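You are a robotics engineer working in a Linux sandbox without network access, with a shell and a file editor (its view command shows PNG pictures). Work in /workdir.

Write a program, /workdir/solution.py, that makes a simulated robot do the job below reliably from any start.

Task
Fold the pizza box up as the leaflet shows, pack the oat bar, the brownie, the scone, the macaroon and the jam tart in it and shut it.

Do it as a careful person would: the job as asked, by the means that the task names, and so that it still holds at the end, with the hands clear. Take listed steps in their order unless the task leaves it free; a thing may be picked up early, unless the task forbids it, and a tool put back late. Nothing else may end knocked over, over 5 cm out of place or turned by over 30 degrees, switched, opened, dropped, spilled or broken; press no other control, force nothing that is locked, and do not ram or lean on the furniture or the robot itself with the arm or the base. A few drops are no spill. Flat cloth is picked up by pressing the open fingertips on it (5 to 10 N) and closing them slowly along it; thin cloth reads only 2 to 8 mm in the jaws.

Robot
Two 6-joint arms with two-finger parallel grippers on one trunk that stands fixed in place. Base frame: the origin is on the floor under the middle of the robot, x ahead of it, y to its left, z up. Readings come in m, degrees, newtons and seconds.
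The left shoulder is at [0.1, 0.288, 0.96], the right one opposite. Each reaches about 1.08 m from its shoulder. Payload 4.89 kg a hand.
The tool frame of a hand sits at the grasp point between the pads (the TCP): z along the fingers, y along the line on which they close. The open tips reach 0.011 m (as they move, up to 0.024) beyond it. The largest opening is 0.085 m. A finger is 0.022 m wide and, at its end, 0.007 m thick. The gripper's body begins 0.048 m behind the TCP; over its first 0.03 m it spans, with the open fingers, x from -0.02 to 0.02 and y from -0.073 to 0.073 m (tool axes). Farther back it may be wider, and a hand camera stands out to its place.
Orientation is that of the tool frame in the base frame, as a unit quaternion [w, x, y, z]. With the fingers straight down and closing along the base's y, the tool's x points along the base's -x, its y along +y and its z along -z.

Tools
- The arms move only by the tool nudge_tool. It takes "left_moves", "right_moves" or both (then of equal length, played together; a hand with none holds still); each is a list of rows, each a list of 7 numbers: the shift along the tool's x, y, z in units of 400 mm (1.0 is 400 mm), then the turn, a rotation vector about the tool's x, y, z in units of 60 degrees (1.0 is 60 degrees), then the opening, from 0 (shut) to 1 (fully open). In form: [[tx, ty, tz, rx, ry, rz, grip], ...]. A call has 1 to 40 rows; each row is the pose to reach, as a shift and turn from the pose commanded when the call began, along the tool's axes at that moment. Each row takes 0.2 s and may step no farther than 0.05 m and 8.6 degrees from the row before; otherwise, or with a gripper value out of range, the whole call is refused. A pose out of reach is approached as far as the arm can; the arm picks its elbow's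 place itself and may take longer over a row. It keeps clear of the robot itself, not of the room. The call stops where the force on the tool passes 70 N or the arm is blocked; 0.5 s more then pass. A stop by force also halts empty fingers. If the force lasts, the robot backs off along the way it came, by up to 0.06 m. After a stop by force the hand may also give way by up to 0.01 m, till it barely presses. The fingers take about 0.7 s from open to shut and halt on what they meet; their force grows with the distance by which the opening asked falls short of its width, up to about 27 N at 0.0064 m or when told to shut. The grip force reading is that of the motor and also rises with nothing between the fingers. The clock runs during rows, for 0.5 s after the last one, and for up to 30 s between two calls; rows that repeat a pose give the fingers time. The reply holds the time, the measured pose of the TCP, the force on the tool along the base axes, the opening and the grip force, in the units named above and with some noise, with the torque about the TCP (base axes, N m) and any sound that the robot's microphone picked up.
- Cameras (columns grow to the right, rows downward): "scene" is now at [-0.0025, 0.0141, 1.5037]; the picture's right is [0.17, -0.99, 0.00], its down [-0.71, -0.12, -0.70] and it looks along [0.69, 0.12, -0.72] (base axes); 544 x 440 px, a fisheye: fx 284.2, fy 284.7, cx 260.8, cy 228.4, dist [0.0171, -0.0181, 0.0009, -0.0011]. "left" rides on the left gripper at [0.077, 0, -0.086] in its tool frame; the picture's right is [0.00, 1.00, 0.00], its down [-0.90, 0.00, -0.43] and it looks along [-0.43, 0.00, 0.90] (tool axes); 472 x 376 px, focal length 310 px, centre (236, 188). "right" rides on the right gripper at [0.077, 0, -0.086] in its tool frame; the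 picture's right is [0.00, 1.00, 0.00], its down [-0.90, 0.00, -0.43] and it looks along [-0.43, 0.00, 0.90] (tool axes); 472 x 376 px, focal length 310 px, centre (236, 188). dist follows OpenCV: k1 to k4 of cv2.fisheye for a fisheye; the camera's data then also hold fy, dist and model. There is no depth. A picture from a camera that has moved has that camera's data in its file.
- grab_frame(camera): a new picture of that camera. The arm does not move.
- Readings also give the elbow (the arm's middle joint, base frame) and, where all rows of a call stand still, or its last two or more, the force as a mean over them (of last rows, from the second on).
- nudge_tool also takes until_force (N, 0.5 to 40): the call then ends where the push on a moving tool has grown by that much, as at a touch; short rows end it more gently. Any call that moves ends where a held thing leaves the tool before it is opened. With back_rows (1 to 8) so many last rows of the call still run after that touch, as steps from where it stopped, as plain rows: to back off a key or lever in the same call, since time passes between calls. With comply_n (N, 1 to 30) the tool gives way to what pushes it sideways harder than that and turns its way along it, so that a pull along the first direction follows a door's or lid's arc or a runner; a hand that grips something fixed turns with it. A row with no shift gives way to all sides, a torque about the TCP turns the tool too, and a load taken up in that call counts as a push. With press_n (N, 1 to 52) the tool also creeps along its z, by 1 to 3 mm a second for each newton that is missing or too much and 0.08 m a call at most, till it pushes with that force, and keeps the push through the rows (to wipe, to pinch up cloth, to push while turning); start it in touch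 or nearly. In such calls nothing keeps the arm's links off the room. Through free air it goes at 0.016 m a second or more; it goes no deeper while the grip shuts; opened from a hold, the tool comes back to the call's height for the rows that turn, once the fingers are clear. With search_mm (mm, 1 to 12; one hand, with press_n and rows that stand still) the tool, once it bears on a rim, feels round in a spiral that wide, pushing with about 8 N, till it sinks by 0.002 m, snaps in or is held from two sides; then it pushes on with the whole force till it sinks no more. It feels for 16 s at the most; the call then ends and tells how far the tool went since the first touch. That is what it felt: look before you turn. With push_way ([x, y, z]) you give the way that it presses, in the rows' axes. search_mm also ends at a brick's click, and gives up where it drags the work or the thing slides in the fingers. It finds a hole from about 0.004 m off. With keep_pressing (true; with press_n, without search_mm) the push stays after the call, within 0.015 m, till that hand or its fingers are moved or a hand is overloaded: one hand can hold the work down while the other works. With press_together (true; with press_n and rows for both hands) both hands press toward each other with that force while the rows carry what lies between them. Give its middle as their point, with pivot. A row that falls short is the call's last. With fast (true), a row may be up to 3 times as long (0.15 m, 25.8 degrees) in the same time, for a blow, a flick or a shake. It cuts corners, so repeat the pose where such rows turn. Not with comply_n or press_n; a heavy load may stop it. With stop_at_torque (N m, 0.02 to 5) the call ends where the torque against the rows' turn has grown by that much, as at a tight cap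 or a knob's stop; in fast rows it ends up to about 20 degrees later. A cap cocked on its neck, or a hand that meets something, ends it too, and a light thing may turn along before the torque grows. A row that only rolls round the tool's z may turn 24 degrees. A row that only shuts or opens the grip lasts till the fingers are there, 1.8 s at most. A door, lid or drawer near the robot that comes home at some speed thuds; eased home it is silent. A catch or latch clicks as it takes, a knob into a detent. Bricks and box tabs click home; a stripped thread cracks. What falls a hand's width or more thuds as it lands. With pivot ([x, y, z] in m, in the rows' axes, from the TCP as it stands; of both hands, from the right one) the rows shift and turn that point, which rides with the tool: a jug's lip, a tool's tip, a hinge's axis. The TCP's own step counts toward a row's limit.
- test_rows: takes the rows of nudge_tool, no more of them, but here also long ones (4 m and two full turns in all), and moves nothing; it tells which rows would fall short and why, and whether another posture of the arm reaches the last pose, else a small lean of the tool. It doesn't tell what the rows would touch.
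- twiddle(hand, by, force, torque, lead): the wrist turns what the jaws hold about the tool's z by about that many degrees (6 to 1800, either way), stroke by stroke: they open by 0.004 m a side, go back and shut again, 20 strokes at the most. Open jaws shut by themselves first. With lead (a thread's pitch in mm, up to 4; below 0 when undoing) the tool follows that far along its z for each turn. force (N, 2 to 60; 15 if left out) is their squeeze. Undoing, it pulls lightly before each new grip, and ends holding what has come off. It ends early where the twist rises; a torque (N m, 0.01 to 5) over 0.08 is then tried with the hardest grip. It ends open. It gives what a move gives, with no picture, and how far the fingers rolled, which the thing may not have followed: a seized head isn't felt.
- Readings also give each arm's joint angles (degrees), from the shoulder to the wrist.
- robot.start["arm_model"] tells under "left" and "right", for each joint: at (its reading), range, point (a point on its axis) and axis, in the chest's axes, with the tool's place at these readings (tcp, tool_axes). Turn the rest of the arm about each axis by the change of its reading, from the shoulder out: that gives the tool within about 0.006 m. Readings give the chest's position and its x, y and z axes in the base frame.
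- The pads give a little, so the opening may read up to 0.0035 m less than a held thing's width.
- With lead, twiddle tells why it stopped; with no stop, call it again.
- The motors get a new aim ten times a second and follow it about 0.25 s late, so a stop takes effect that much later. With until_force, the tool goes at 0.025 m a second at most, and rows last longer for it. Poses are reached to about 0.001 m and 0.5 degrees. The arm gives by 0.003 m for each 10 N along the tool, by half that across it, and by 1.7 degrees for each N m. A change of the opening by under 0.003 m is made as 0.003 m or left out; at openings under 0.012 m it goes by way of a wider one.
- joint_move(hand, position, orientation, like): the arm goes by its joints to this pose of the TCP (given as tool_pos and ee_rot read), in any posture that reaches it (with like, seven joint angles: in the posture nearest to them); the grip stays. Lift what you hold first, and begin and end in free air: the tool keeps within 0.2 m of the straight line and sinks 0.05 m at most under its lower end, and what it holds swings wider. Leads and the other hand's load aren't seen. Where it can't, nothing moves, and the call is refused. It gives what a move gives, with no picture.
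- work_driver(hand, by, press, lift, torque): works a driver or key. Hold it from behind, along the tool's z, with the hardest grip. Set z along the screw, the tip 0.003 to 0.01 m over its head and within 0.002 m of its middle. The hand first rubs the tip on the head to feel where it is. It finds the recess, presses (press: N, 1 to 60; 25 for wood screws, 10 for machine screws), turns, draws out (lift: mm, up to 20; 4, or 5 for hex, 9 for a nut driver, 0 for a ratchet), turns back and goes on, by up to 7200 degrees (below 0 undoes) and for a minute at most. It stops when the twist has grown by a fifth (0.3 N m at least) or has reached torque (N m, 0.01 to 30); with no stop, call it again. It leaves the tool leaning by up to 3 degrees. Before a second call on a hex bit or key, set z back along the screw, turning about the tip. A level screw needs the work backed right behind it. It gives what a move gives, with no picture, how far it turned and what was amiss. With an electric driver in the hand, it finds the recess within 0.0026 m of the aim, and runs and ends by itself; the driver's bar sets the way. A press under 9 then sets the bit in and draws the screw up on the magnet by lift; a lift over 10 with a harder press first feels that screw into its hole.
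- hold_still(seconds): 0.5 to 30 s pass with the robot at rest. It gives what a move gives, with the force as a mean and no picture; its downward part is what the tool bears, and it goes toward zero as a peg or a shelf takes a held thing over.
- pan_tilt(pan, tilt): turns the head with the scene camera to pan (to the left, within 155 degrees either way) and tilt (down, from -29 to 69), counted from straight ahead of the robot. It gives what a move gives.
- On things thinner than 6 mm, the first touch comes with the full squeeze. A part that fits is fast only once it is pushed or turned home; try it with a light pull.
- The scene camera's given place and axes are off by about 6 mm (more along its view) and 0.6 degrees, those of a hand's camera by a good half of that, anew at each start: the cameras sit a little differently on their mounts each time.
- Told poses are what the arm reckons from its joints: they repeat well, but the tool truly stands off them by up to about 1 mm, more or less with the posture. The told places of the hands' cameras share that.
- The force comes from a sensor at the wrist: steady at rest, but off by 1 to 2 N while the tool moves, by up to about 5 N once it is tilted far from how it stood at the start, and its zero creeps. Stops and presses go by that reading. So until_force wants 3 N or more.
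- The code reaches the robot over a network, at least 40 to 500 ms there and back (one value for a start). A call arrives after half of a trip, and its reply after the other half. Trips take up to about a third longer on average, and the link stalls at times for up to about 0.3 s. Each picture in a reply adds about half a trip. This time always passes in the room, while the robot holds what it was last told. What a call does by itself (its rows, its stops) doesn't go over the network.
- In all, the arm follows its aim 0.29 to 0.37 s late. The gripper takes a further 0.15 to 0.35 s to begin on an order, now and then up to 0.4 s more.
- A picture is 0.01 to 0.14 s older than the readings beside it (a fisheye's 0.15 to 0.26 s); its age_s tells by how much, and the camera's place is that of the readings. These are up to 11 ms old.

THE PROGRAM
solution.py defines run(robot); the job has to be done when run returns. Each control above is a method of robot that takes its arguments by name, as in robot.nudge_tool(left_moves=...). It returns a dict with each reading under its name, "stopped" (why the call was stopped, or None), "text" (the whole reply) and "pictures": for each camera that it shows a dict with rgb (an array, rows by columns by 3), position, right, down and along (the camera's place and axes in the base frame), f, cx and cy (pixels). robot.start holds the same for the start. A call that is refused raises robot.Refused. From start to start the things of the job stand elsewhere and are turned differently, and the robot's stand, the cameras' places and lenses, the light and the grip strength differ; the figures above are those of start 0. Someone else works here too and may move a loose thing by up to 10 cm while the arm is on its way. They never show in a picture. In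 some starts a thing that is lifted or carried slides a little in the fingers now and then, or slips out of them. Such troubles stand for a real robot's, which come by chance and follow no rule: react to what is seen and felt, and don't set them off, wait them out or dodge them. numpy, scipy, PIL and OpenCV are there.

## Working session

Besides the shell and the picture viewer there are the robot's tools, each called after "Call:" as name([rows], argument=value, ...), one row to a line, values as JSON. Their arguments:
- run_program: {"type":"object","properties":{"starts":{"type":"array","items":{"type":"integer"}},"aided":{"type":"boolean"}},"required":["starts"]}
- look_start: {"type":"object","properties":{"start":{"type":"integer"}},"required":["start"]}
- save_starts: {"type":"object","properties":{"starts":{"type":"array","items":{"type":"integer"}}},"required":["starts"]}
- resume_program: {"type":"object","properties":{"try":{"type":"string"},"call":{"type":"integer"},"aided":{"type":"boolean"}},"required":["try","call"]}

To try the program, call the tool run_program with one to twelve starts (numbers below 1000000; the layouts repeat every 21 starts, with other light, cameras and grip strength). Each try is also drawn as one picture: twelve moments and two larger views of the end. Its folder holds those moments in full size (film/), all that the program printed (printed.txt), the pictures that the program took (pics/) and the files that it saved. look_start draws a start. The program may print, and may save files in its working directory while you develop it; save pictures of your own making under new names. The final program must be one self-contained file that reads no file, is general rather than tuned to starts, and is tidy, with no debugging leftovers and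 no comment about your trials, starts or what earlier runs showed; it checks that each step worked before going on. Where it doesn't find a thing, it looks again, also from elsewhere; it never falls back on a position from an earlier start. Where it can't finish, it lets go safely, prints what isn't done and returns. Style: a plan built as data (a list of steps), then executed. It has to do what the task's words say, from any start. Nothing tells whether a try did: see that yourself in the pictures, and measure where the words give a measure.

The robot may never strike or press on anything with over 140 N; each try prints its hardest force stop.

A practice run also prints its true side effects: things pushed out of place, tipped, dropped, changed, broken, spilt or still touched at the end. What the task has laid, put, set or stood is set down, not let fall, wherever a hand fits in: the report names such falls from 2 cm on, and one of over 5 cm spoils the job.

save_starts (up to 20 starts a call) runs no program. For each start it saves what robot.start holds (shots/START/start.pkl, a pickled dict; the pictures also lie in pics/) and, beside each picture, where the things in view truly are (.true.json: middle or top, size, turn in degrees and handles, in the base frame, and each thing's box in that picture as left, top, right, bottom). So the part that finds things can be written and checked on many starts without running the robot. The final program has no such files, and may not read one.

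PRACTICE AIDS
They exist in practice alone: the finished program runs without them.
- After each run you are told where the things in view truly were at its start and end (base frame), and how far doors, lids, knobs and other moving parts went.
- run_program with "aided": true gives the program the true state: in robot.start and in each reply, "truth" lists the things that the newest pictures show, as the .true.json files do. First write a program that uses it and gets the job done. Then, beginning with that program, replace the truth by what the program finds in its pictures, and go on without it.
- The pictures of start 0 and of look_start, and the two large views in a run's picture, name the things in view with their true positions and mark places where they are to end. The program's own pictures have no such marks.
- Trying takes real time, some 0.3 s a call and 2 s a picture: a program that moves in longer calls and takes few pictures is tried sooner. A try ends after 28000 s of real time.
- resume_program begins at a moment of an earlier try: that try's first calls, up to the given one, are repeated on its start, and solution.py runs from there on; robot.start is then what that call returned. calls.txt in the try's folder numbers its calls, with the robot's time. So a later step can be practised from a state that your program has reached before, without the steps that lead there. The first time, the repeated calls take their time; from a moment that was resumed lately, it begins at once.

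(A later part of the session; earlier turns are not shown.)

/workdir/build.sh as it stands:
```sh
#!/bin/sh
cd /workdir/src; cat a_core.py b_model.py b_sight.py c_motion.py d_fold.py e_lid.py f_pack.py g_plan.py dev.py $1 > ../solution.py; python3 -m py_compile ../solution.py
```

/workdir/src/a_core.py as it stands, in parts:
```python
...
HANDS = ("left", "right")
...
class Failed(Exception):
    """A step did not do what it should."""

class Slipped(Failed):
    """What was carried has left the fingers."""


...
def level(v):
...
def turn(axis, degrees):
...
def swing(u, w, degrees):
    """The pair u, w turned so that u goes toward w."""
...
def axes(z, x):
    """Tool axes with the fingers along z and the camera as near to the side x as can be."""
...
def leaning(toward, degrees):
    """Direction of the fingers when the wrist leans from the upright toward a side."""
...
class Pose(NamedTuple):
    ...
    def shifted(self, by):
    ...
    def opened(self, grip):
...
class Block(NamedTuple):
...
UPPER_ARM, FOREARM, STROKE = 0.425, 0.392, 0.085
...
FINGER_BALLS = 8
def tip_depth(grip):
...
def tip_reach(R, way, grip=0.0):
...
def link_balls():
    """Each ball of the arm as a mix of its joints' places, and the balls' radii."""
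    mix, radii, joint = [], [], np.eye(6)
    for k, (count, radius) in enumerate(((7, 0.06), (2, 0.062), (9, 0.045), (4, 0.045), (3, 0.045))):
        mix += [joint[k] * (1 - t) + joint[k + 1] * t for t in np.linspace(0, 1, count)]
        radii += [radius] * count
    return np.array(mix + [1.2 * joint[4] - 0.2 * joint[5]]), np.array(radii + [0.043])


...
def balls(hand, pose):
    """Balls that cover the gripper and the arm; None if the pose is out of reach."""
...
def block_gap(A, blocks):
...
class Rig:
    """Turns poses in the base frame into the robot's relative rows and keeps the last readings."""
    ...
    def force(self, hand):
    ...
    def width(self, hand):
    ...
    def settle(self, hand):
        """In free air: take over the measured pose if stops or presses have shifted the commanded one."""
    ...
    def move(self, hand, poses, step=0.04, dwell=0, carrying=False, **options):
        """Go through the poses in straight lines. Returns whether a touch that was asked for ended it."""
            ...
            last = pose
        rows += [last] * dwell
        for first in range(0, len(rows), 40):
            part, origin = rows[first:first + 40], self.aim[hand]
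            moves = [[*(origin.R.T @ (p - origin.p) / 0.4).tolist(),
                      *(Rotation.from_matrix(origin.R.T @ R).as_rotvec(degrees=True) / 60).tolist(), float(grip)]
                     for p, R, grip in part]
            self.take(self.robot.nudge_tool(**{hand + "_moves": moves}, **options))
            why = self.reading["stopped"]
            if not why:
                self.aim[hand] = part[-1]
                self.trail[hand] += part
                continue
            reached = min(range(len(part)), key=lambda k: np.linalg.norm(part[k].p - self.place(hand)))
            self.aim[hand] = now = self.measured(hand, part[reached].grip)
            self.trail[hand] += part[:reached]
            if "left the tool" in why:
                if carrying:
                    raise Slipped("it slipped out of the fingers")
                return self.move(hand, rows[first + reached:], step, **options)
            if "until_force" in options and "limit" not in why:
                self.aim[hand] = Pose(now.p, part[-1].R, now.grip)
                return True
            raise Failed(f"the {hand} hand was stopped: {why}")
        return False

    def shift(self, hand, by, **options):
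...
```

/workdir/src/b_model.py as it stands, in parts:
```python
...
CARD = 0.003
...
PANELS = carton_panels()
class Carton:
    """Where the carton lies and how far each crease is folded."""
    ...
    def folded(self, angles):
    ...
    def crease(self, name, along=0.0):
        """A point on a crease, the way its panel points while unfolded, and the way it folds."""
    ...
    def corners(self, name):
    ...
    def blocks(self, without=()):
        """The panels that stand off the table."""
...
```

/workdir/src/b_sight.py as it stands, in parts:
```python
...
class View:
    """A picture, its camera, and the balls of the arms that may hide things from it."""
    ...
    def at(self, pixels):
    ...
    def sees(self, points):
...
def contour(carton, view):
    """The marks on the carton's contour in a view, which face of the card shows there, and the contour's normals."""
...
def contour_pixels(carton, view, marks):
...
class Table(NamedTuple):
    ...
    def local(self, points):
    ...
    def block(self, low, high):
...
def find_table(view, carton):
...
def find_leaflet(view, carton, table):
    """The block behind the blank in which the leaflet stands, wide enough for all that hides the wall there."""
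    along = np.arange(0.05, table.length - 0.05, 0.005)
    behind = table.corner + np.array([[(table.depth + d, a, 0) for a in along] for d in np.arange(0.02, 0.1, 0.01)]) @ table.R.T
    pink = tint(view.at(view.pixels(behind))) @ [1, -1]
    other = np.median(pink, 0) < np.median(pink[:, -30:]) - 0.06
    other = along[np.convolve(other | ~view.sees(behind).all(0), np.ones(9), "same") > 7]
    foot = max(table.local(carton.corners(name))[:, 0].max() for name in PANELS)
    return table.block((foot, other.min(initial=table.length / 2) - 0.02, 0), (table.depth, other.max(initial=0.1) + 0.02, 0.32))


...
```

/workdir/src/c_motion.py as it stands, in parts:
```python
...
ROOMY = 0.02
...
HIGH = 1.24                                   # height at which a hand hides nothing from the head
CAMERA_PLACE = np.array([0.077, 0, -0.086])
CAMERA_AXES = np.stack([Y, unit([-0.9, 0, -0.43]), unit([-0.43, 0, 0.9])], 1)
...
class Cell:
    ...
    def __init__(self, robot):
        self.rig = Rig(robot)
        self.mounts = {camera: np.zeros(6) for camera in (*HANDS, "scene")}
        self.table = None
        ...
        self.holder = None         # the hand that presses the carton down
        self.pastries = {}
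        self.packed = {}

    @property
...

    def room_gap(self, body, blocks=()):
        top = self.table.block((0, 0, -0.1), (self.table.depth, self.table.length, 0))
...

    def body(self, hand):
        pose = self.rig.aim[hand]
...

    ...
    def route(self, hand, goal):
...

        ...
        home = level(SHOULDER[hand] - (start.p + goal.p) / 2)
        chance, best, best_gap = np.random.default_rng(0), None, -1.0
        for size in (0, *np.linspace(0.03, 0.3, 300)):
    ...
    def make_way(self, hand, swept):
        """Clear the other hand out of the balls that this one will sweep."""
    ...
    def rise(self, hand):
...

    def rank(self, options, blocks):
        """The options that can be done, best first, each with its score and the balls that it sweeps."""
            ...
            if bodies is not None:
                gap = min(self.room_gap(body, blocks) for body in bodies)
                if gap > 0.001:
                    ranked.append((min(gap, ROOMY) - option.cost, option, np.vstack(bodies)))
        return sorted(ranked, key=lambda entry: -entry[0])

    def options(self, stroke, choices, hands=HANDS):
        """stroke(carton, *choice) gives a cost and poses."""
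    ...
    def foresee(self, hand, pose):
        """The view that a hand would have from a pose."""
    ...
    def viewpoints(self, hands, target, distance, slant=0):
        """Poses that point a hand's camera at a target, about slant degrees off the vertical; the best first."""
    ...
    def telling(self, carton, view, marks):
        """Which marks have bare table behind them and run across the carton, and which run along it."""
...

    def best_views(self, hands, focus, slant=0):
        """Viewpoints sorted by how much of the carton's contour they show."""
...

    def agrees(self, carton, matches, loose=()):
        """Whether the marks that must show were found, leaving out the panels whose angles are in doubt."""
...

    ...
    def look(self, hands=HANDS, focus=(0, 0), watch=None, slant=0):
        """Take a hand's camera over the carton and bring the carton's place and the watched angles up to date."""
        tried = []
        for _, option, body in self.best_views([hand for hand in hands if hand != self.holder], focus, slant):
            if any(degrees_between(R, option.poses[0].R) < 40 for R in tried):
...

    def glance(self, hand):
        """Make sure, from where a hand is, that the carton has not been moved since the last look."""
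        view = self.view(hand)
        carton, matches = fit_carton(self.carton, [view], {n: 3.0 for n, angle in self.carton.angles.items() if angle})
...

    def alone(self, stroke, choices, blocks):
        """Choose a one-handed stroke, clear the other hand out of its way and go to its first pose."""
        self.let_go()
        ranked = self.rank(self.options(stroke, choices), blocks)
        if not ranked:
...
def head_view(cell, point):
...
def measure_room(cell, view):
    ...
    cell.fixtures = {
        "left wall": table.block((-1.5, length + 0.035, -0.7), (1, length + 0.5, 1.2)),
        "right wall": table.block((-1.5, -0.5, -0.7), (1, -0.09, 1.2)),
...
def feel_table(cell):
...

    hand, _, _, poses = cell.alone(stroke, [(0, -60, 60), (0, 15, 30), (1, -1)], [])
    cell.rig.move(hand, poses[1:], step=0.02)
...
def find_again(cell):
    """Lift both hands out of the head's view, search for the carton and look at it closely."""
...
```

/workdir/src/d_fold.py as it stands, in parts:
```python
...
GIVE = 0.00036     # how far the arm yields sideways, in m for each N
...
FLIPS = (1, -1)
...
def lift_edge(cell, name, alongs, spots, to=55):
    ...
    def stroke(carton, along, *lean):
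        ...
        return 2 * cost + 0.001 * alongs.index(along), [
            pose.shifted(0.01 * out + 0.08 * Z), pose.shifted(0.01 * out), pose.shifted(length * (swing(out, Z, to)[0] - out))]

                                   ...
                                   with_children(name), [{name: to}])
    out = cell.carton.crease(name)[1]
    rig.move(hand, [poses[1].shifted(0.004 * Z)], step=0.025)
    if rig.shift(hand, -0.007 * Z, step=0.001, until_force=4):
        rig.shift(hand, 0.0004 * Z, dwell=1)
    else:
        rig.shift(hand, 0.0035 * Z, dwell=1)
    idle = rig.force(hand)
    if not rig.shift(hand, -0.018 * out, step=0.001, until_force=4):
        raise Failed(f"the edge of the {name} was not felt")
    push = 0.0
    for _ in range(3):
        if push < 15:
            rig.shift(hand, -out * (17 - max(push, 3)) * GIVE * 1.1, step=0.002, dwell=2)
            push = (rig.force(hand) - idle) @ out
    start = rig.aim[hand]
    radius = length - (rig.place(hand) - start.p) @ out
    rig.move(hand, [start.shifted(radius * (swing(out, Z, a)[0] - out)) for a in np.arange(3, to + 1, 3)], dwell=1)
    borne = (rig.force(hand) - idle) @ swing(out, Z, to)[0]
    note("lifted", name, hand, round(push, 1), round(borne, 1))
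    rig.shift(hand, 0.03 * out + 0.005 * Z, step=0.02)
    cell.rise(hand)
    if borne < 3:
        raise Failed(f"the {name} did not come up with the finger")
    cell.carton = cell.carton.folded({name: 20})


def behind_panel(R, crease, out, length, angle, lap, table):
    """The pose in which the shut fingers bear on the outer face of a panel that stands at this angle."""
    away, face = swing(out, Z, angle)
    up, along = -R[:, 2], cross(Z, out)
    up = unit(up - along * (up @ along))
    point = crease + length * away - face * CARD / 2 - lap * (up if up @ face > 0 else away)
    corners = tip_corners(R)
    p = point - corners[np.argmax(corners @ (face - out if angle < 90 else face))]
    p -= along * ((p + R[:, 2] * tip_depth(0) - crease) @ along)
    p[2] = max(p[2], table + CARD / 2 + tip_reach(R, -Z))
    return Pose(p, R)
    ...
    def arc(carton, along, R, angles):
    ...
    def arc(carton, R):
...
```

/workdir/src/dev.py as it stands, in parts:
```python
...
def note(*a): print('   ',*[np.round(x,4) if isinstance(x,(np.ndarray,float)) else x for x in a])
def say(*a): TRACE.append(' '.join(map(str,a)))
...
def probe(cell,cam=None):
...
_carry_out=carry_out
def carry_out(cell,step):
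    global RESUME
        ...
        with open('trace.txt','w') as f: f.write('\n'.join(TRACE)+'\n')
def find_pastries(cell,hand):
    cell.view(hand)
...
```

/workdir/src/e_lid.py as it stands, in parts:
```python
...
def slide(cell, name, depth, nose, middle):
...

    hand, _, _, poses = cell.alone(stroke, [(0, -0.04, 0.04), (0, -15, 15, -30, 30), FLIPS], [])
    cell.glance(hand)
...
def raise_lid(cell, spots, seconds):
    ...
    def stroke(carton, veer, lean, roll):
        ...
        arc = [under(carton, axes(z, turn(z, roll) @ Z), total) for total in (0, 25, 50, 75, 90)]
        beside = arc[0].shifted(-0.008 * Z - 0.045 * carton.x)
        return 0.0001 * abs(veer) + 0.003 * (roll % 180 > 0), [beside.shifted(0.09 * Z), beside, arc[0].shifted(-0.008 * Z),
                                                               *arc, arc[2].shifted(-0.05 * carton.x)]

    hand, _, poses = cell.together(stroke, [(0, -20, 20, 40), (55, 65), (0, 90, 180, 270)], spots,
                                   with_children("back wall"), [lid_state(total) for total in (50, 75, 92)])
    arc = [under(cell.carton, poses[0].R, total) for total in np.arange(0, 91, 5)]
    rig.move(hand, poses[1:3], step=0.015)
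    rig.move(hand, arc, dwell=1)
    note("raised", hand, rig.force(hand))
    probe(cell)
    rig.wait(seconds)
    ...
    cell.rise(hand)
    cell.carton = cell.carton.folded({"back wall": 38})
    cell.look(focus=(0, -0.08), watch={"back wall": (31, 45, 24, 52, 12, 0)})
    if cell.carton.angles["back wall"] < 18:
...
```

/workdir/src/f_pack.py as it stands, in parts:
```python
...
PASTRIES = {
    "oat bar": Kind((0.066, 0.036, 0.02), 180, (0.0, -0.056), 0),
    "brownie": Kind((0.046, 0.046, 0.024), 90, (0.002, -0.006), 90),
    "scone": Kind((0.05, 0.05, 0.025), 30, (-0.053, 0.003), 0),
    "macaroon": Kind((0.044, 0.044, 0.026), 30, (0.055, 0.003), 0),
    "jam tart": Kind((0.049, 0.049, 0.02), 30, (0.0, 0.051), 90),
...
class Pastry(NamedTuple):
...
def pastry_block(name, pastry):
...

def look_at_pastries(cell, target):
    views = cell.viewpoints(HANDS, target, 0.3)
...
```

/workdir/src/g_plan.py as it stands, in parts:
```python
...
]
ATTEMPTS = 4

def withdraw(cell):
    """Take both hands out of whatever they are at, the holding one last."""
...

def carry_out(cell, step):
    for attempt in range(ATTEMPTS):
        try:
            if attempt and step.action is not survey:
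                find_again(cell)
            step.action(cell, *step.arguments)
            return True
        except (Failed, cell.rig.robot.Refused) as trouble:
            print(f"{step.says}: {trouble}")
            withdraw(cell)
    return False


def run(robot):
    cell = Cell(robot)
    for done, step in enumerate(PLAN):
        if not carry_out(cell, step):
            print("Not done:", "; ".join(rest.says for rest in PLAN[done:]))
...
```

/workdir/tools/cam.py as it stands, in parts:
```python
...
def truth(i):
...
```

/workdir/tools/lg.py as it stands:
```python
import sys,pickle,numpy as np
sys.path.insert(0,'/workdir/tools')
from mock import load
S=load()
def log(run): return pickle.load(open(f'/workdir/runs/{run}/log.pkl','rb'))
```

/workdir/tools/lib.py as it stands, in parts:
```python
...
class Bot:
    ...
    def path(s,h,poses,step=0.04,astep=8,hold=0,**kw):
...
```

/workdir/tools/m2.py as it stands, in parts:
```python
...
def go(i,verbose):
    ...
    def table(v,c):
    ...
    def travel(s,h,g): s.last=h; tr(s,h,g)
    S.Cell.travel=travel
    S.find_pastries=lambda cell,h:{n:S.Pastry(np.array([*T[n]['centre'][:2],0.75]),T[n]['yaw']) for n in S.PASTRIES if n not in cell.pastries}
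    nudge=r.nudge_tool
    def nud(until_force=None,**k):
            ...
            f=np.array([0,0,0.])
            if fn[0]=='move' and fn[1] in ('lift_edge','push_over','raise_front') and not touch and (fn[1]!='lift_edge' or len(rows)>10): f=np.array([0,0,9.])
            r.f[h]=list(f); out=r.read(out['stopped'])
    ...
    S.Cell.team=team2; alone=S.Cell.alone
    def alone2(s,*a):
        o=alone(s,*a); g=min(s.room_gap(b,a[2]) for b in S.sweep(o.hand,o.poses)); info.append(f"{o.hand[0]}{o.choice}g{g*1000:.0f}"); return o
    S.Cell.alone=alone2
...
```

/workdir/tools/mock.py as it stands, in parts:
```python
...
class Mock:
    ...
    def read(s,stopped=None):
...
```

View /workdir/view/a.png

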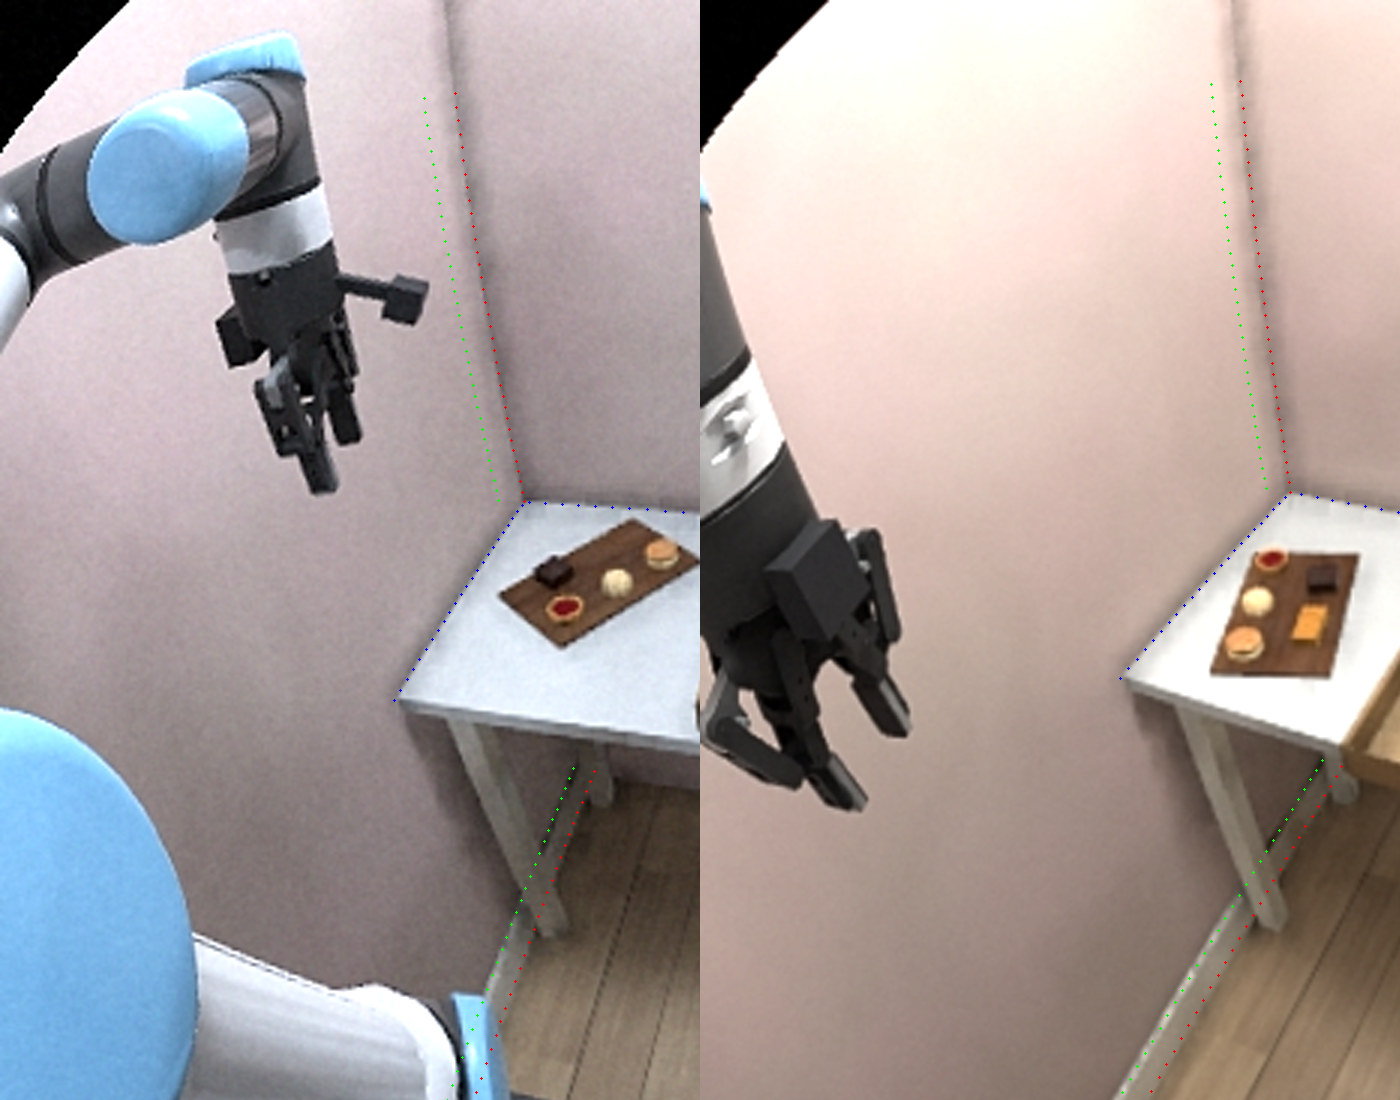

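```bash
cd /workdir; python3 - <<'E'
import re
def sub(f,a,b,n=1):
    s=open(f).read(); assert a in s,(f,a); open(f,'w').write(s.replace(a,b) if n==0 else s.replace(a,b,n))
# arm model, falling short
sub('src/a_core.py',"return np.array(mix + [1.2 * joint[4] - 0.2 * joint[5]]), np.array(radii + [0.043])",
 "caps = [1.2 * joint[4] - 0.2 * joint[5], 1.12 * joint[3] - 0.12 * joint[4]]\n    return np.array(mix + caps), np.array(radii + [0.043, 0.045])")
sub('src/a_core.py',"""            why = self.reading["stopped"]
""","""            why = self.reading["stopped"] or ("out of reach" in self.reading["text"] and "it is at the limit of its reach")
""")
sub('src/a_core.py',"""            if "until_force" in options and "limit" not in why:""","""            if "until_force" in options and "limit" not in why and "blocked" not in why:""")
sub('src/c_motion.py',"""        "left wall": table.block((-1.5, length + 0.035, -0.7)""","""        "trunk": TRUNK,
        "left wall": table.block((-1.5, length + 0.002, -0.7)""")
sub('src/c_motion.py',"CAMERA_PLACE =","TRUNK = Block(np.array([-0.13, 0, 0.3]), np.eye(3), np.array([0.3, 0.55, 0.5]))\nCAMERA_PLACE =")
E
./build.sh; grep -n "until" runs/0*/printed.txt | head -3; python3 - <<'E'
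import sys; sys.path.insert(0,'/workdir/tools')
from lg import *
from mock import Mock
from cam import truth
for i in range(21):
    r=Mock(i); T=truth(i); arms0=np.vstack([S.balls(h,S.Rig(r).aim[h]) for h in S.HANDS]); v=S.View('scene',r.start['pictures']['scene'],arms0,np.zeros(6))
    b=T['pizza box']; c=S.Carton([*b['centre'][:2],0.74],(b['yaw'])%360-180); t=S.find_table(v,c); lf=S.find_leaflet(v,c,t)
    lo=t.local(lf.centre)-lf.half
    print(i,'L %.2f D %.2f'%(t.length,t.depth),'box',t.local(c.centre)[:2].round(2),'leaf',t.local(np.array(T['leaflet']['centre']))[:2].round(2) if 'leaflet' in T else None,T.get('leaflet',{}).get('size'),'blk',lo[:2].round(2),round(lo[1]+2*lf.half[1],2),'pastry max',max([round(t.local(np.array(T[n]['centre']))[1],2) for n in S.PASTRIES if n in T]+[0]))
E
```

```text
0 L 1.20 D 0.48 box [0.12 0.6 ] leaf None None blk [0.28 0.34] 0.83 pastry max 1.04
1 L 1.20 D 0.48 box [0.12 0.65] leaf None None blk [0.27 0.22] 0.82 pastry max 1.05
2 L 1.20 D 0.47 box [0.14 0.62] leaf None None blk [0.3  0.04] 0.84 pastry max 1.03
3 L 0.97 D 0.48 box [0.13 0.47] leaf [0.41 0.46] [0.42, 0.115, 0.296] blk [0.33 0.04] 0.72 pastry max 0.97
4 L 1.20 D 0.48 box [0.15 0.6 ] leaf None None blk [0.31 0.13] 0.82 pastry max 1.09
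5 L 1.20 D 0.48 box [0.15 0.58] leaf None None blk [0.3  0.14] 0.82 pastry max 1.09
6 L 1.18 D 0.47 box [0.18 0.55] leaf None None blk [0.33 0.14] 0.82 pastry max 1.05
7 L 1.18 D 0.47 box [0.15 0.59] leaf None None blk [0.31 0.31] 0.79 pastry max 1.03
8 L 1.19 D 0.47 box [0.12 0.65] leaf None None blk [0.27 0.27] 0.82 pastry max 1.08
9 L 1.19 D 0.46 box [0.15 0.61] leaf None None blk [0.31 0.25] 0.8 pastry max 1.04
10 L 1.18 D 0.46 box [0.2  0.54] leaf None None blk [0.34 0.16] 0.77 pastry max 0.99
11 L 1.20 D 0.46 box [0.15 0.58] leaf None None blk [0.33 0.23] 0.82 pastry max 1.06
12 L 1.17 D 0.46 box [0.14 0.59] leaf None None blk [0.34 0.27] 0.8 pastry max 0.98
13 L 1.32 D 0.48 box [0.15 0.76] leaf None None blk [0.29 0.05] 0.98 pastry max 1.22
14 L 1.21 D 0.48 box [0.2  0.64] leaf [0.4  0.61] [0.42, 0.115, 0.296] blk [0.34 0.05] 0.85 pastry max 1.11
15 L 1.28 D 0.47 box [0.14 0.8 ] leaf None None blk [0.28 0.04] 0.91 pastry max 1.14
16 L 1.16 D 0.47 box [0.2  0.62] leaf [0.41 0.57] [0.42, 0.115, 0.296] blk [0.34 0.05] 0.84 pastry max 1.05
17 L 1.16 D 0.48 box [0.12 0.61] leaf None None blk [0.26 0.34] 0.83 pastry max 1.08
18 L 1.18 D 0.47 box [0.14 0.55] leaf None None blk [0.29 0.3 ] 0.78 pastry max 1.1
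19 L 1.29 D 0.48 box [0.15 0.7 ] leaf None None blk [0.31 0.36] 0.92 pastry max 1.16
20 L 1.20 D 0.48 box [0.13 0.67] leaf [0.4  0.58] [0.42, 0.115, 0.296] blk [0.29 0.05] 0.84 pastry max 1.1
```

```bash
cd /workdir; python3 - <<'E'
import sys; sys.path.insert(0,'tools')
from lg import *
from PIL import Image
L=log('034_start0')
a=[L[i]['picture']['rgb'] for i in (51,52,53,54)]
Image.fromarray(np.vstack([np.hstack(a[:2]),np.hstack(a[2:])])).resize((1416,1128),Image.BICUBIC).save('view/a.png')
print({k:v for k,v in L[51]['truth'].items() if k in('oat bar','scone')})
E
```

```text
{'oat bar': {'name': 'oat bar', 'centre': [0.97, 0.447, 0.76], 'size': [0.066, 0.036, 0.02], 'yaw': -38.0, 'tilt': 0, 'foot_top_z': [0.75, 0.77]}, 'scone': {'name': 'scone', 'centre': [0.955, 0.357, 0.763], 'size': [0.05, 0.051, 0.025], 'yaw': -104.0, 'tilt': 0, 'foot_top_z': [0.75, 0.775]}}
```

View /workdir/view/a.png

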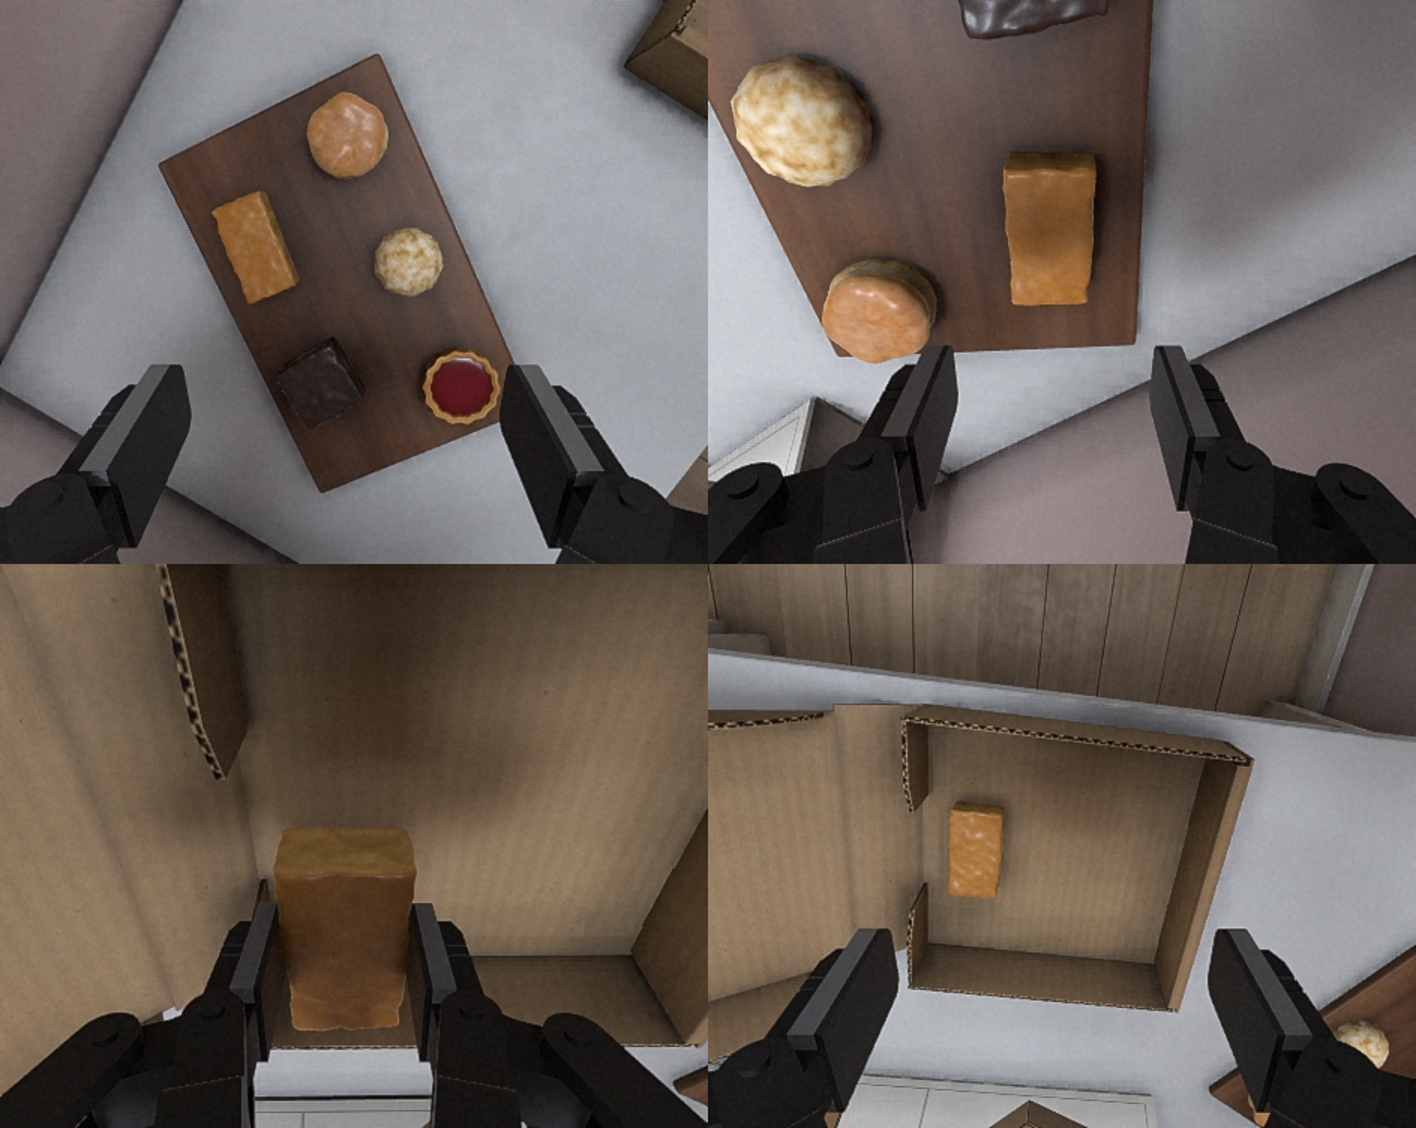

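```bash
cd /workdir; python3 - <<'E'
def sub(f,a,b,n=1):
    s=open(f).read(); assert a in s,(f,a); open(f,'w').write(s.replace(a,b) if n==0 else s.replace(a,b,n))
def between(f,a,b,new):
    s=open(f).read(); i=s.index(a); j=s.index(b,i) if b else len(s); open(f,'w').write(s[:i]+new+s[j:])
A,B,C,D,E_,F,G=[f'src/{n}.py' for n in 'a_core b_sight c_motion d_fold e_lid f_pack g_plan'.split()]
sub(A,'''class Slipped(Failed):''','''class Blocked(Failed):
    """An arm met something, or would have."""


class Slipped(Failed):''')
sub(A,'''            if "until_force" in options and "limit" not in why and "blocked" not in why:
''','''            if "blocked" in why or "reach" in why:
                raise Blocked(f"the {hand} hand was stopped: {why}")
            if "until_force" in options and "limit" not in why:
''')
sub(A,'''"it is at the limit of its reach")''','''"out of reach")''')
sub(B,"foot = max(table.local(carton.corners(name))[:, 0].max() for name in PANELS)","foot = max(table.depth - 0.13, *(table.local(carton.corners(name))[:, 0].max() for name in PANELS))")
sub(C,'''        self.pastries = {}
        self.packed = {}
''','''        self.pastries = {}         # where each pastry was last seen
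        self.doubt = 0.0           # how much chance weighs in a choice, so that another attempt goes another way
        self.chance = np.random.default_rng(0)
''')
between(C,"    def room_gap(","    def body(",'''    def room_gap(self, body, blocks=(), without=()):
        top = self.table.block((0, 0, -0.1), (self.table.depth, self.table.length, 0))
        fixtures = [block for name, block in self.fixtures.items() if name not in without]
        return min(block_gap(body[FINGER_BALLS:], [top]), block_gap(body, [*fixtures, *blocks]))

    def widen(self):
        """Keep farther from the walls and the trunk from now on."""
        for name, block in self.fixtures.items():
            if name not in ("board", "leaflet"):
                self.fixtures[name] = block._replace(rounding=min(block.rounding + 0.008, 0.024))

''')
sub(C,"chance, best, best_gap = np.random.default_rng(0), None, -1.0","chance, best, best_gap = self.chance, None, -1.0")
sub(C,"    def rank(self, options, blocks):","    def rank(self, options, blocks, without=()):")
sub(C,"gap = min(self.room_gap(body, blocks) for body in bodies)","gap = min(self.room_gap(body, blocks, without) for body in bodies)")
sub(C,"ranked.append((min(gap, ROOMY) - option.cost, option, np.vstack(bodies)))","score = min(gap, ROOMY) - option.cost + self.chance.uniform(0, self.doubt)\n                    ranked.append((score, option, np.vstack(bodies)))")
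sub(C,"    def alone(self, stroke, choices, blocks):","    def alone(self, stroke, choices, blocks=(), without=()):")
sub(C,"ranked = self.rank(self.options(stroke, choices), blocks)","ranked = self.rank(self.options(stroke, choices), blocks, without)")
sub(C,"(0, 15, 30), (1, -1)], [])","(0, 15, 30), (1, -1)])")
sub(E_,"(0, -15, 15, -30, 30), FLIPS], [])","(0, -15, 15, -30, 30), FLIPS])")
between(C,"    def best_views(","    def agrees(",'''    def best_views(self, hands, focus, slant=0, watch=()):
        """Viewpoints sorted by how much of the carton's contour they show, and how plainly the watched angles."""
        rated, bent = [], self.carton.folded({name: self.carton.angles[name] - 10 for name in watch})
        for score, option, body in self.viewpoints(hands, self.carton.at(*focus), 0.33, slant)[:48 if watch else 24]:
            view = self.foresee(option.hand, option.poses[0])
            marks = contour(self.carton, view)
            across, along = self.telling(self.carton, view, marks)
            moved = ((contour_pixels(bent, view, marks) - contour_pixels(self.carton, view, marks)) * marks[:, 6:]).sum(1)
            plain = np.minimum(np.abs(moved[across | along]), 8).sum()
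            rated.append((score + 0.0008 * min(across.sum(), 40) + 0.0005 * min(along.sum(), 60) + 0.0002 * min(plain, 150),
                          option, body))
        return sorted(rated, key=lambda entry: -entry[0])

''')
sub(C,"if hand != self.holder], focus, slant):","if hand != self.holder], focus, slant, watch or ()):")
sub(C,'''    def glance(self, hand):
        """Make sure, from where a hand is, that the carton has not been moved since the last look."""
        view = self.view(hand)''','''    def glance(self, camera):
        """Make sure, from where a camera is, that the carton has not been moved since the last look."""
        view = self.view(camera)''')
between(D,"    out = cell.carton.crease(name)[1]\n    rig.move(hand, [poses[1].shifted(0.004 * Z)]","def behind_panel",'''    out = cell.carton.crease(name)[1]

    def along_arc(start, radius, angles, **options):
        rig.move(hand, [start.shifted(radius * (swing(out, Z, a)[0] - out)) for a in angles], **options)
        return (rig.force(hand) - idle) @ swing(out, Z, angles[-1])[0]

    for below in (0.005, 0.0, 0.005, 0.0):
        rig.move(hand, [poses[1].shifted(0.006 * Z)], step=0.025)
        if rig.shift(hand, -0.011 * Z, step=0.001, until_force=4):
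            rig.shift(hand, 0.0004 * Z, dwell=1)
        else:
            rig.shift(hand, (0.005 - below) * Z, dwell=1)
        idle = rig.force(hand)
        if not rig.shift(hand, -0.016 * out, step=0.001, until_force=4):
            raise Failed(f"the edge of the {name} was not felt")
        rig.shift(hand, -13 * GIVE * out - 0.0012 * Z, step=0.002, dwell=2)
        push = (rig.force(hand) - idle) @ out
        rig.shift(hand, -(17 - push) * GIVE * out, step=0.002, dwell=2)
        start = rig.aim[hand]
        radius = length - (rig.place(hand) - start.p) @ out
        borne = along_arc(start, radius, (5, 11, 18, 25), dwell=1)
        note("pried", name, hand, round(push, 1), round(borne, 1))
        if borne > 3:
            more = max(14 - borne, 0) * GIVE
            borne = along_arc(start.shifted(-more * out), radius - more, np.linspace(30, to, 6), dwell=7)
            note("lifted", round(borne, 1))
        rig.shift(hand, 0.025 * out + 0.005 * Z, step=0.02)
        if borne > 3:
            cell.rise(hand)
            cell.carton = cell.carton.folded({name: 20})
            return
        rig.settle(hand)
    raise Failed(f"the {name} did not come up with the finger")


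''')
sub(D,"pose.shifted(0.01 * out + 0.08 * Z), pose.shifted(0.01 * out), pose","pose.shifted(0.008 * out + 0.08 * Z), pose.shifted(0.008 * out), pose")
sub(E_,'''    rig.move(hand, poses[1:3], step=0.015)
    rig.move(hand, arc, dwell=1)
    note("raised", hand, rig.force(hand))
''','''    rig.move(hand, poses[1:3], step=0.015, dwell=1)
    idle = rig.force(hand)
    rig.move(hand, arc, dwell=1)
    borne = np.linalg.norm(rig.force(hand) - idle)
    note("raised", hand, borne)
''')
sub(E_,'''    cell.carton = cell.carton.folded({"back wall": 38})
    cell.look''','''    cell.carton = cell.carton.folded({"back wall": 38 if borne > 1.5 else 0})
    cell.look''')
sub(E_,'''{"back wall": (31, 45, 24, 52, 12, 0)}''','''{"back wall": (38, 31, 45, 24, 52, 12, 0)}''')
sub(E_,"[(0, -20, 20, 40), (55, 65), (0, 90, 180, 270)]","[(0, -20, 20, -35, 35, 50), (48, 56, 65), (0, 90, 180, 270)]")
sub(E_,"return 0.0001 * abs(veer) + 0.003 * (roll % 180 > 0), [beside.shifted(0.09 * Z), beside, arc[0].shifted(-0.008 * Z),\n                                                               *arc, arc[2].shifted(-0.05 * carton.x)]",
  "cost = 0.0001 * abs(veer) + 0.0003 * abs(lean - 58) + 0.003 * (roll % 180 > 0)\n        return cost, [beside.shifted(0.09 * Z), beside, arc[0].shifted(-0.008 * Z), *arc, arc[2].shifted(-0.05 * carton.x)]")
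sub(E_,"-0.008 * Z - 0.045 * carton.x)","-0.008 * Z - 0.035 * carton.x)")
between(G,"def carry_out","def run",'''def carry_out(cell, step):
    for attempt in range(ATTEMPTS):
        cell.doubt = 0.003 * attempt
        try:
            if attempt and step.action is not survey:
                find_again(cell)
            step.action(cell, *step.arguments)
            return True
        except (Failed, cell.rig.robot.Refused) as trouble:
            print(f"{step.says}: {trouble}")
            if isinstance(trouble, Blocked):
                cell.widen()
            withdraw(cell)
    return False


''')
sub(G,"ATTEMPTS = 4","ATTEMPTS = 5")
between(F,"def look_at_pastries",None,'''def spot_pastries(cell, hand):
    """Bring the pastries' places up to date from where a hand is. Returns those that it sees."""
    view = cell.view(hand)
    found = find_pastries(view, cell.carton)
    cell.pastries = {name: pastry for name, pastry in cell.pastries.items() if not view.sees(pastry.foot[None])[0]} | found
    return found


def seek(cell, name):
    """Look for a pastry where it was last, then on the board, in the box and all along the table."""
    table = cell.table
    places = [cell.pastries[name].foot] if name in cell.pastries else []
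    places += [cell.fixtures["board"].centre, cell.carton.centre]
    places += [table.corner + table.R @ (depth, along, 0) for along in np.arange(table.length - 0.18, 0.3, -0.2)
               for depth in (0.12, 0.3)]
    for place in places:
        for _, option, body in cell.viewpoints(HANDS, np.array([*place[:2], cell.top + 0.02]), 0.3)[:1]:
            cell.make_way(option.hand, body)
            cell.travel(option.hand, option.poses[0])
            if name in spot_pastries(cell, option.hand):
                return cell.pastries[name]
    raise Failed(f"the {name} was not found")


def squeeze(rig, hand, width):
    """Shut the fingers a little further each time until they bear lightly. Returns the opening."""
    for opening in np.arange(width + 0.002, width - 0.012, -0.001) / STROKE:
        rig.move(hand, [rig.aim[hand].opened(opening + 0.0045 / STROKE), rig.aim[hand].opened(opening)], dwell=2)
        say("squeeze", round(opening * STROKE, 4), rig.width(hand), rig.reading[hand + "_finger_force"])
        if rig.reading[hand + "_finger_force"] > 2:
            return opening
    raise Failed("there is nothing between the fingers")


def transfer(cell, name, pastry, roll, lean, flip, unwind, detour):
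    """The cost and the poses of taking a pastry to its slot: above it, round it, the carry, in the slot, above that."""
    kind, carton = PASTRIES[name], cell.carton
    grip, slot = kind.size[1] / STROKE, carton.at(*kind.slot, CARD)
    x = swing(X, Y, pastry.yaw + roll)[0]
    R = axes(leaning(x, lean), x)
    tips = -R[:, 2] * tip_depth(grip) - 0.006 * math.tan(math.radians(lean)) * x
    offset = tips * [1, 1, 0] + (0.002 + tip_reach(R, -Z, grip)) * Z
    spin = (carton.yaw + kind.heading + 90 - 90 * flip - pastry.yaw - roll + 180) % 360 - 180
    spin -= unwind * 360 * np.sign(spin)
    stops = np.array([pastry.foot, pastry.foot + detour * level(slot - pastry.foot), slot])
    stops[:, 2] = cell.top + 0.068
    carry = []
    for t in np.linspace(0, 1, 7):
        turned = turn(Z, spin * max(1.5 * t - 0.5, 0) if detour else spin * t)
        foot = np.array([np.interp(t, (0, 1 / 3 if detour else 0, 1), column) for column in stops.T])
        carry.append(Pose(foot + turned @ offset, turned @ R, grip))
    take = Pose(pastry.foot + offset, R, min(1.0, grip + 0.018 / STROKE))
    put = Pose(slot + turned @ offset, turned @ R, grip + 0.007 / STROKE)
    cost = 0.0002 * abs(lean) + 0.00001 * abs(spin) + 0.01 * detour
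    return cost, [take.shifted(0.08 * Z), take, *carry, put, put.shifted(0.085 * Z)]


def set_down(rig, hand, pose, opening):
    """Lower what is held into a pose, open the fingers and lift them out."""
    holding = rig.aim[hand].grip
    rig.move(hand, [pose.shifted(0.03 * Z).opened(holding)], step=0.015, carrying=True)
    rig.move(hand, [pose.opened(holding)], step=0.003, until_force=5, carrying=True)
    note("down", rig.place(hand) - pose.p, rig.force(hand))
    rig.grip(hand, opening, dwell=2)
    rig.shift(hand, 0.09 * Z, step=0.02)


def move_pastry(cell, name):
    rig, kind, pastry = cell.rig, PASTRIES[name], cell.pastries[name]
    others = [pastry_block(other, found) for other, found in cell.pastries.items() if other != name]
    choices = [range(0, 360, kind.turns), (0, -12, 12, -24, 24, -34, 34), FLIPS, (0, 1), (0, 0.15)]
    hand, choice, _, _ = cell.alone(lambda _, *choice: transfer(cell, name, pastry, *choice), choices,
                                    cell.carton.blocks() + others, without=["board"])
    note("pack", name, hand, choice)
    near = spot_pastries(cell, hand).get(name)
    if near is None or np.linalg.norm(near.foot - pastry.foot) > 0.012 or abs(twist(kind, near.yaw - pastry.yaw)) > 12:
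        raise Failed(f"the {name} is not where it was")
    above, take, *carry, put, _ = transfer(cell, name, Pastry(near.foot, pastry.yaw + twist(kind, near.yaw - pastry.yaw)),
                                           *choice)[1]
    rig.move(hand, [above, take.shifted(0.034 * Z)], step=0.02)
    if rig.move(hand, [take], step=0.002, until_force=3.5):
        raise Failed(f"the fingers came down on the {name}")
    holding = squeeze(rig, hand, kind.size[1])
    carry = [pose.opened(holding) for pose in carry]
    try:
        rig.move(hand, carry, step=0.02, carrying=True)
        note("carried", rig.width(hand), rig.reading[hand + "_finger_force"])
        probe(cell, hand)
        if rig.reading[hand + "_finger_force"] < 0.8:
            raise Slipped("it is not in the fingers")
        try:
            cell.glance("scene")
        except Failed:
            rig.move(hand, carry[::-1], step=0.02, carrying=True)
            set_down(rig, hand, take, take.grip)
            raise
        set_down(rig, hand, put, put.grip)
    except Slipped:
        rig.trail[hand].clear()
        raise
    finally:
        cell.pastries[name] = Pastry(np.array([*rig.place(hand)[:2], cell.top]), 0.0)


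def twist(kind, degrees):
    """A turn of a pastry, less what leaves its shape the same."""
    return (degrees + kind.turns / 2) % kind.turns - kind.turns / 2 if kind.turns >= 90 else 0.0


def in_slot(carton, name, pastry):
    kind = PASTRIES[name]
    return (np.linalg.norm((pastry.foot - carton.at(*kind.slot))[:2]) < 0.007
            and abs(twist(kind, pastry.yaw - carton.yaw - kind.heading)) < 12)


def pack(cell, name):
    head_view(cell, cell.carton.centre)
    for _ in range(3):
        pastry = seek(cell, name)
        if in_slot(cell.carton, name, pastry):
            return
        move_pastry(cell, name)
        cell.look()
    raise Failed(f"the {name} does not come to lie in its place")
''')
between('src/dev.py',"def find_pastries",None,'''def find_pastries(view,carton):
    return {n:Pastry(np.array([*t['centre'][:2],t['foot_top_z'][0]]),t['yaw']) for n,t in LOG[-1]['truth'].items() if n in PASTRIES}
''')
sub('tools/m2.py',"    S.find_pastries=lambda cell,h:{n:S.Pastry(np.array([*T[n]['centre'][:2],0.75]),T[n]['yaw']) for n in S.PASTRIES if n not in cell.pastries}\n",
'''    P={n:S.Pastry(np.array([*T[n]['centre'][:2],0.75]),T[n]['yaw']) for n in S.PASTRIES}
    def spot(cell,h): cell.pastries=dict(P); return P
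    S.spot_pastries=spot; S.probe=lambda *a:None; mp=S.move_pastry
    def move_pastry(cell,n): mp(cell,n); k=S.PASTRIES[n]; P[n]=S.Pastry(cell.carton.at(*k.slot,0.003),cell.carton.yaw+k.heading)
    S.move_pastry=move_pastry
''')
sub('tools/m2.py',"('lift_edge','push_over','raise_front') and not touch and (fn[1]!='lift_edge' or len(rows)>10)","('along_arc','push_over','raise_front','raise_lid') and not touch and (fn[1]!='raise_lid' or len(rows)>15)")
sub('tools/m2.py',"""    def alone2(s,*a):
        o=alone(s,*a); g=min(s.room_gap(b,a[2]) for b""","""    def alone2(s,st,ch,blocks=(),without=()):
        o=alone(s,st,ch,blocks,without); g=min(s.room_gap(b,blocks,without) for b""")
E
./build.sh; cat > tools/all.sh <<'E'
#!/bin/sh
cd /workdir; python3 tools/m2.py 0 1 2 3 4 5 6 7 8 9 10 > /tmp/m2a.txt 2>&1 & python3 tools/m2.py 11 12 13 14 15 16 17 18 19 20 > /tmp/m2b.txt 2>&1; wait; cat /tmp/m2a.txt /tmp/m2b.txt | cut -c1-200
E
chmod +x tools/all.sh; tools/all.sh
```

```text
0 ok sim 1072 calls 696 cpu 19 looks 37 weakest [(10, 57), (10, 65), (11, 63)]
1 ok sim 1041 calls 692 cpu 22 looks 37 weakest [(7, 87), (8, 61), (12, 60)]
2 ok sim 1071 calls 689 cpu 21 looks 37 weakest [(9, 65), (11, 57), (11, 63)]
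3 FAILED shut the lid the hands cannot both get at the lid []
4 ok sim 1065 calls 689 cpu 22 looks 37 weakest [(9, 65), (10, 56), (11, 63)]
5 ok sim 1077 calls 694 cpu 20 looks 37 weakest [(10, 57), (10, 64), (11, 64)]
6 ok sim 1069 calls 692 cpu 22 looks 37 weakest [(7, 88), (8, 63), (11, 63)]
7 ok sim 1047 calls 685 cpu 22 looks 37 weakest [(6, 64), (9, 58), (10, 60)]
8 FAILED pack the oat bar it is out of reach []
9 ok sim 1102 calls 687 cpu 21 looks 37 weakest [(7, 66), (9, 66), (10, 52)]
10 ok sim 1049 calls 692 cpu 23 looks 37 weakest [(8, 57), (8, 64), (10, 61)]
11 ok sim 1101 calls 705 cpu 19 looks 38 weakest [(8, 67), (9, 66), (10, 51)]
12 ok sim 1055 calls 678 cpu 22 looks 37 weakest [(8, 65), (10, 65), (12, 57)]
13 ok sim 1055 calls 685 cpu 22 looks 37 weakest [(9, 58), (9, 64), (11, 61)]
14 FAILED fold the near back ear in the hands cannot both get at it []
15 FAILED pack the oat bar it is out of reach []
16 FAILED pack the brownie it is out of reach []
17 ok sim 1076 calls 696 cpu 20 looks 37 weakest [(10, 64), (11, 63), (12, 57)]
18 ok sim 1082 calls 696 cpu 21 looks 37 weakest [(10, 65), (11, 57), (11, 64)]
19 ok sim 1064 calls 694 cpu 21 looks 37 weakest [(10, 65), (11, 67), (14, 54)]
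20 ok sim 1083 calls 698 cpu 17 looks 39 weakest [(4, 63), (7, 56), (9, 62)]
```

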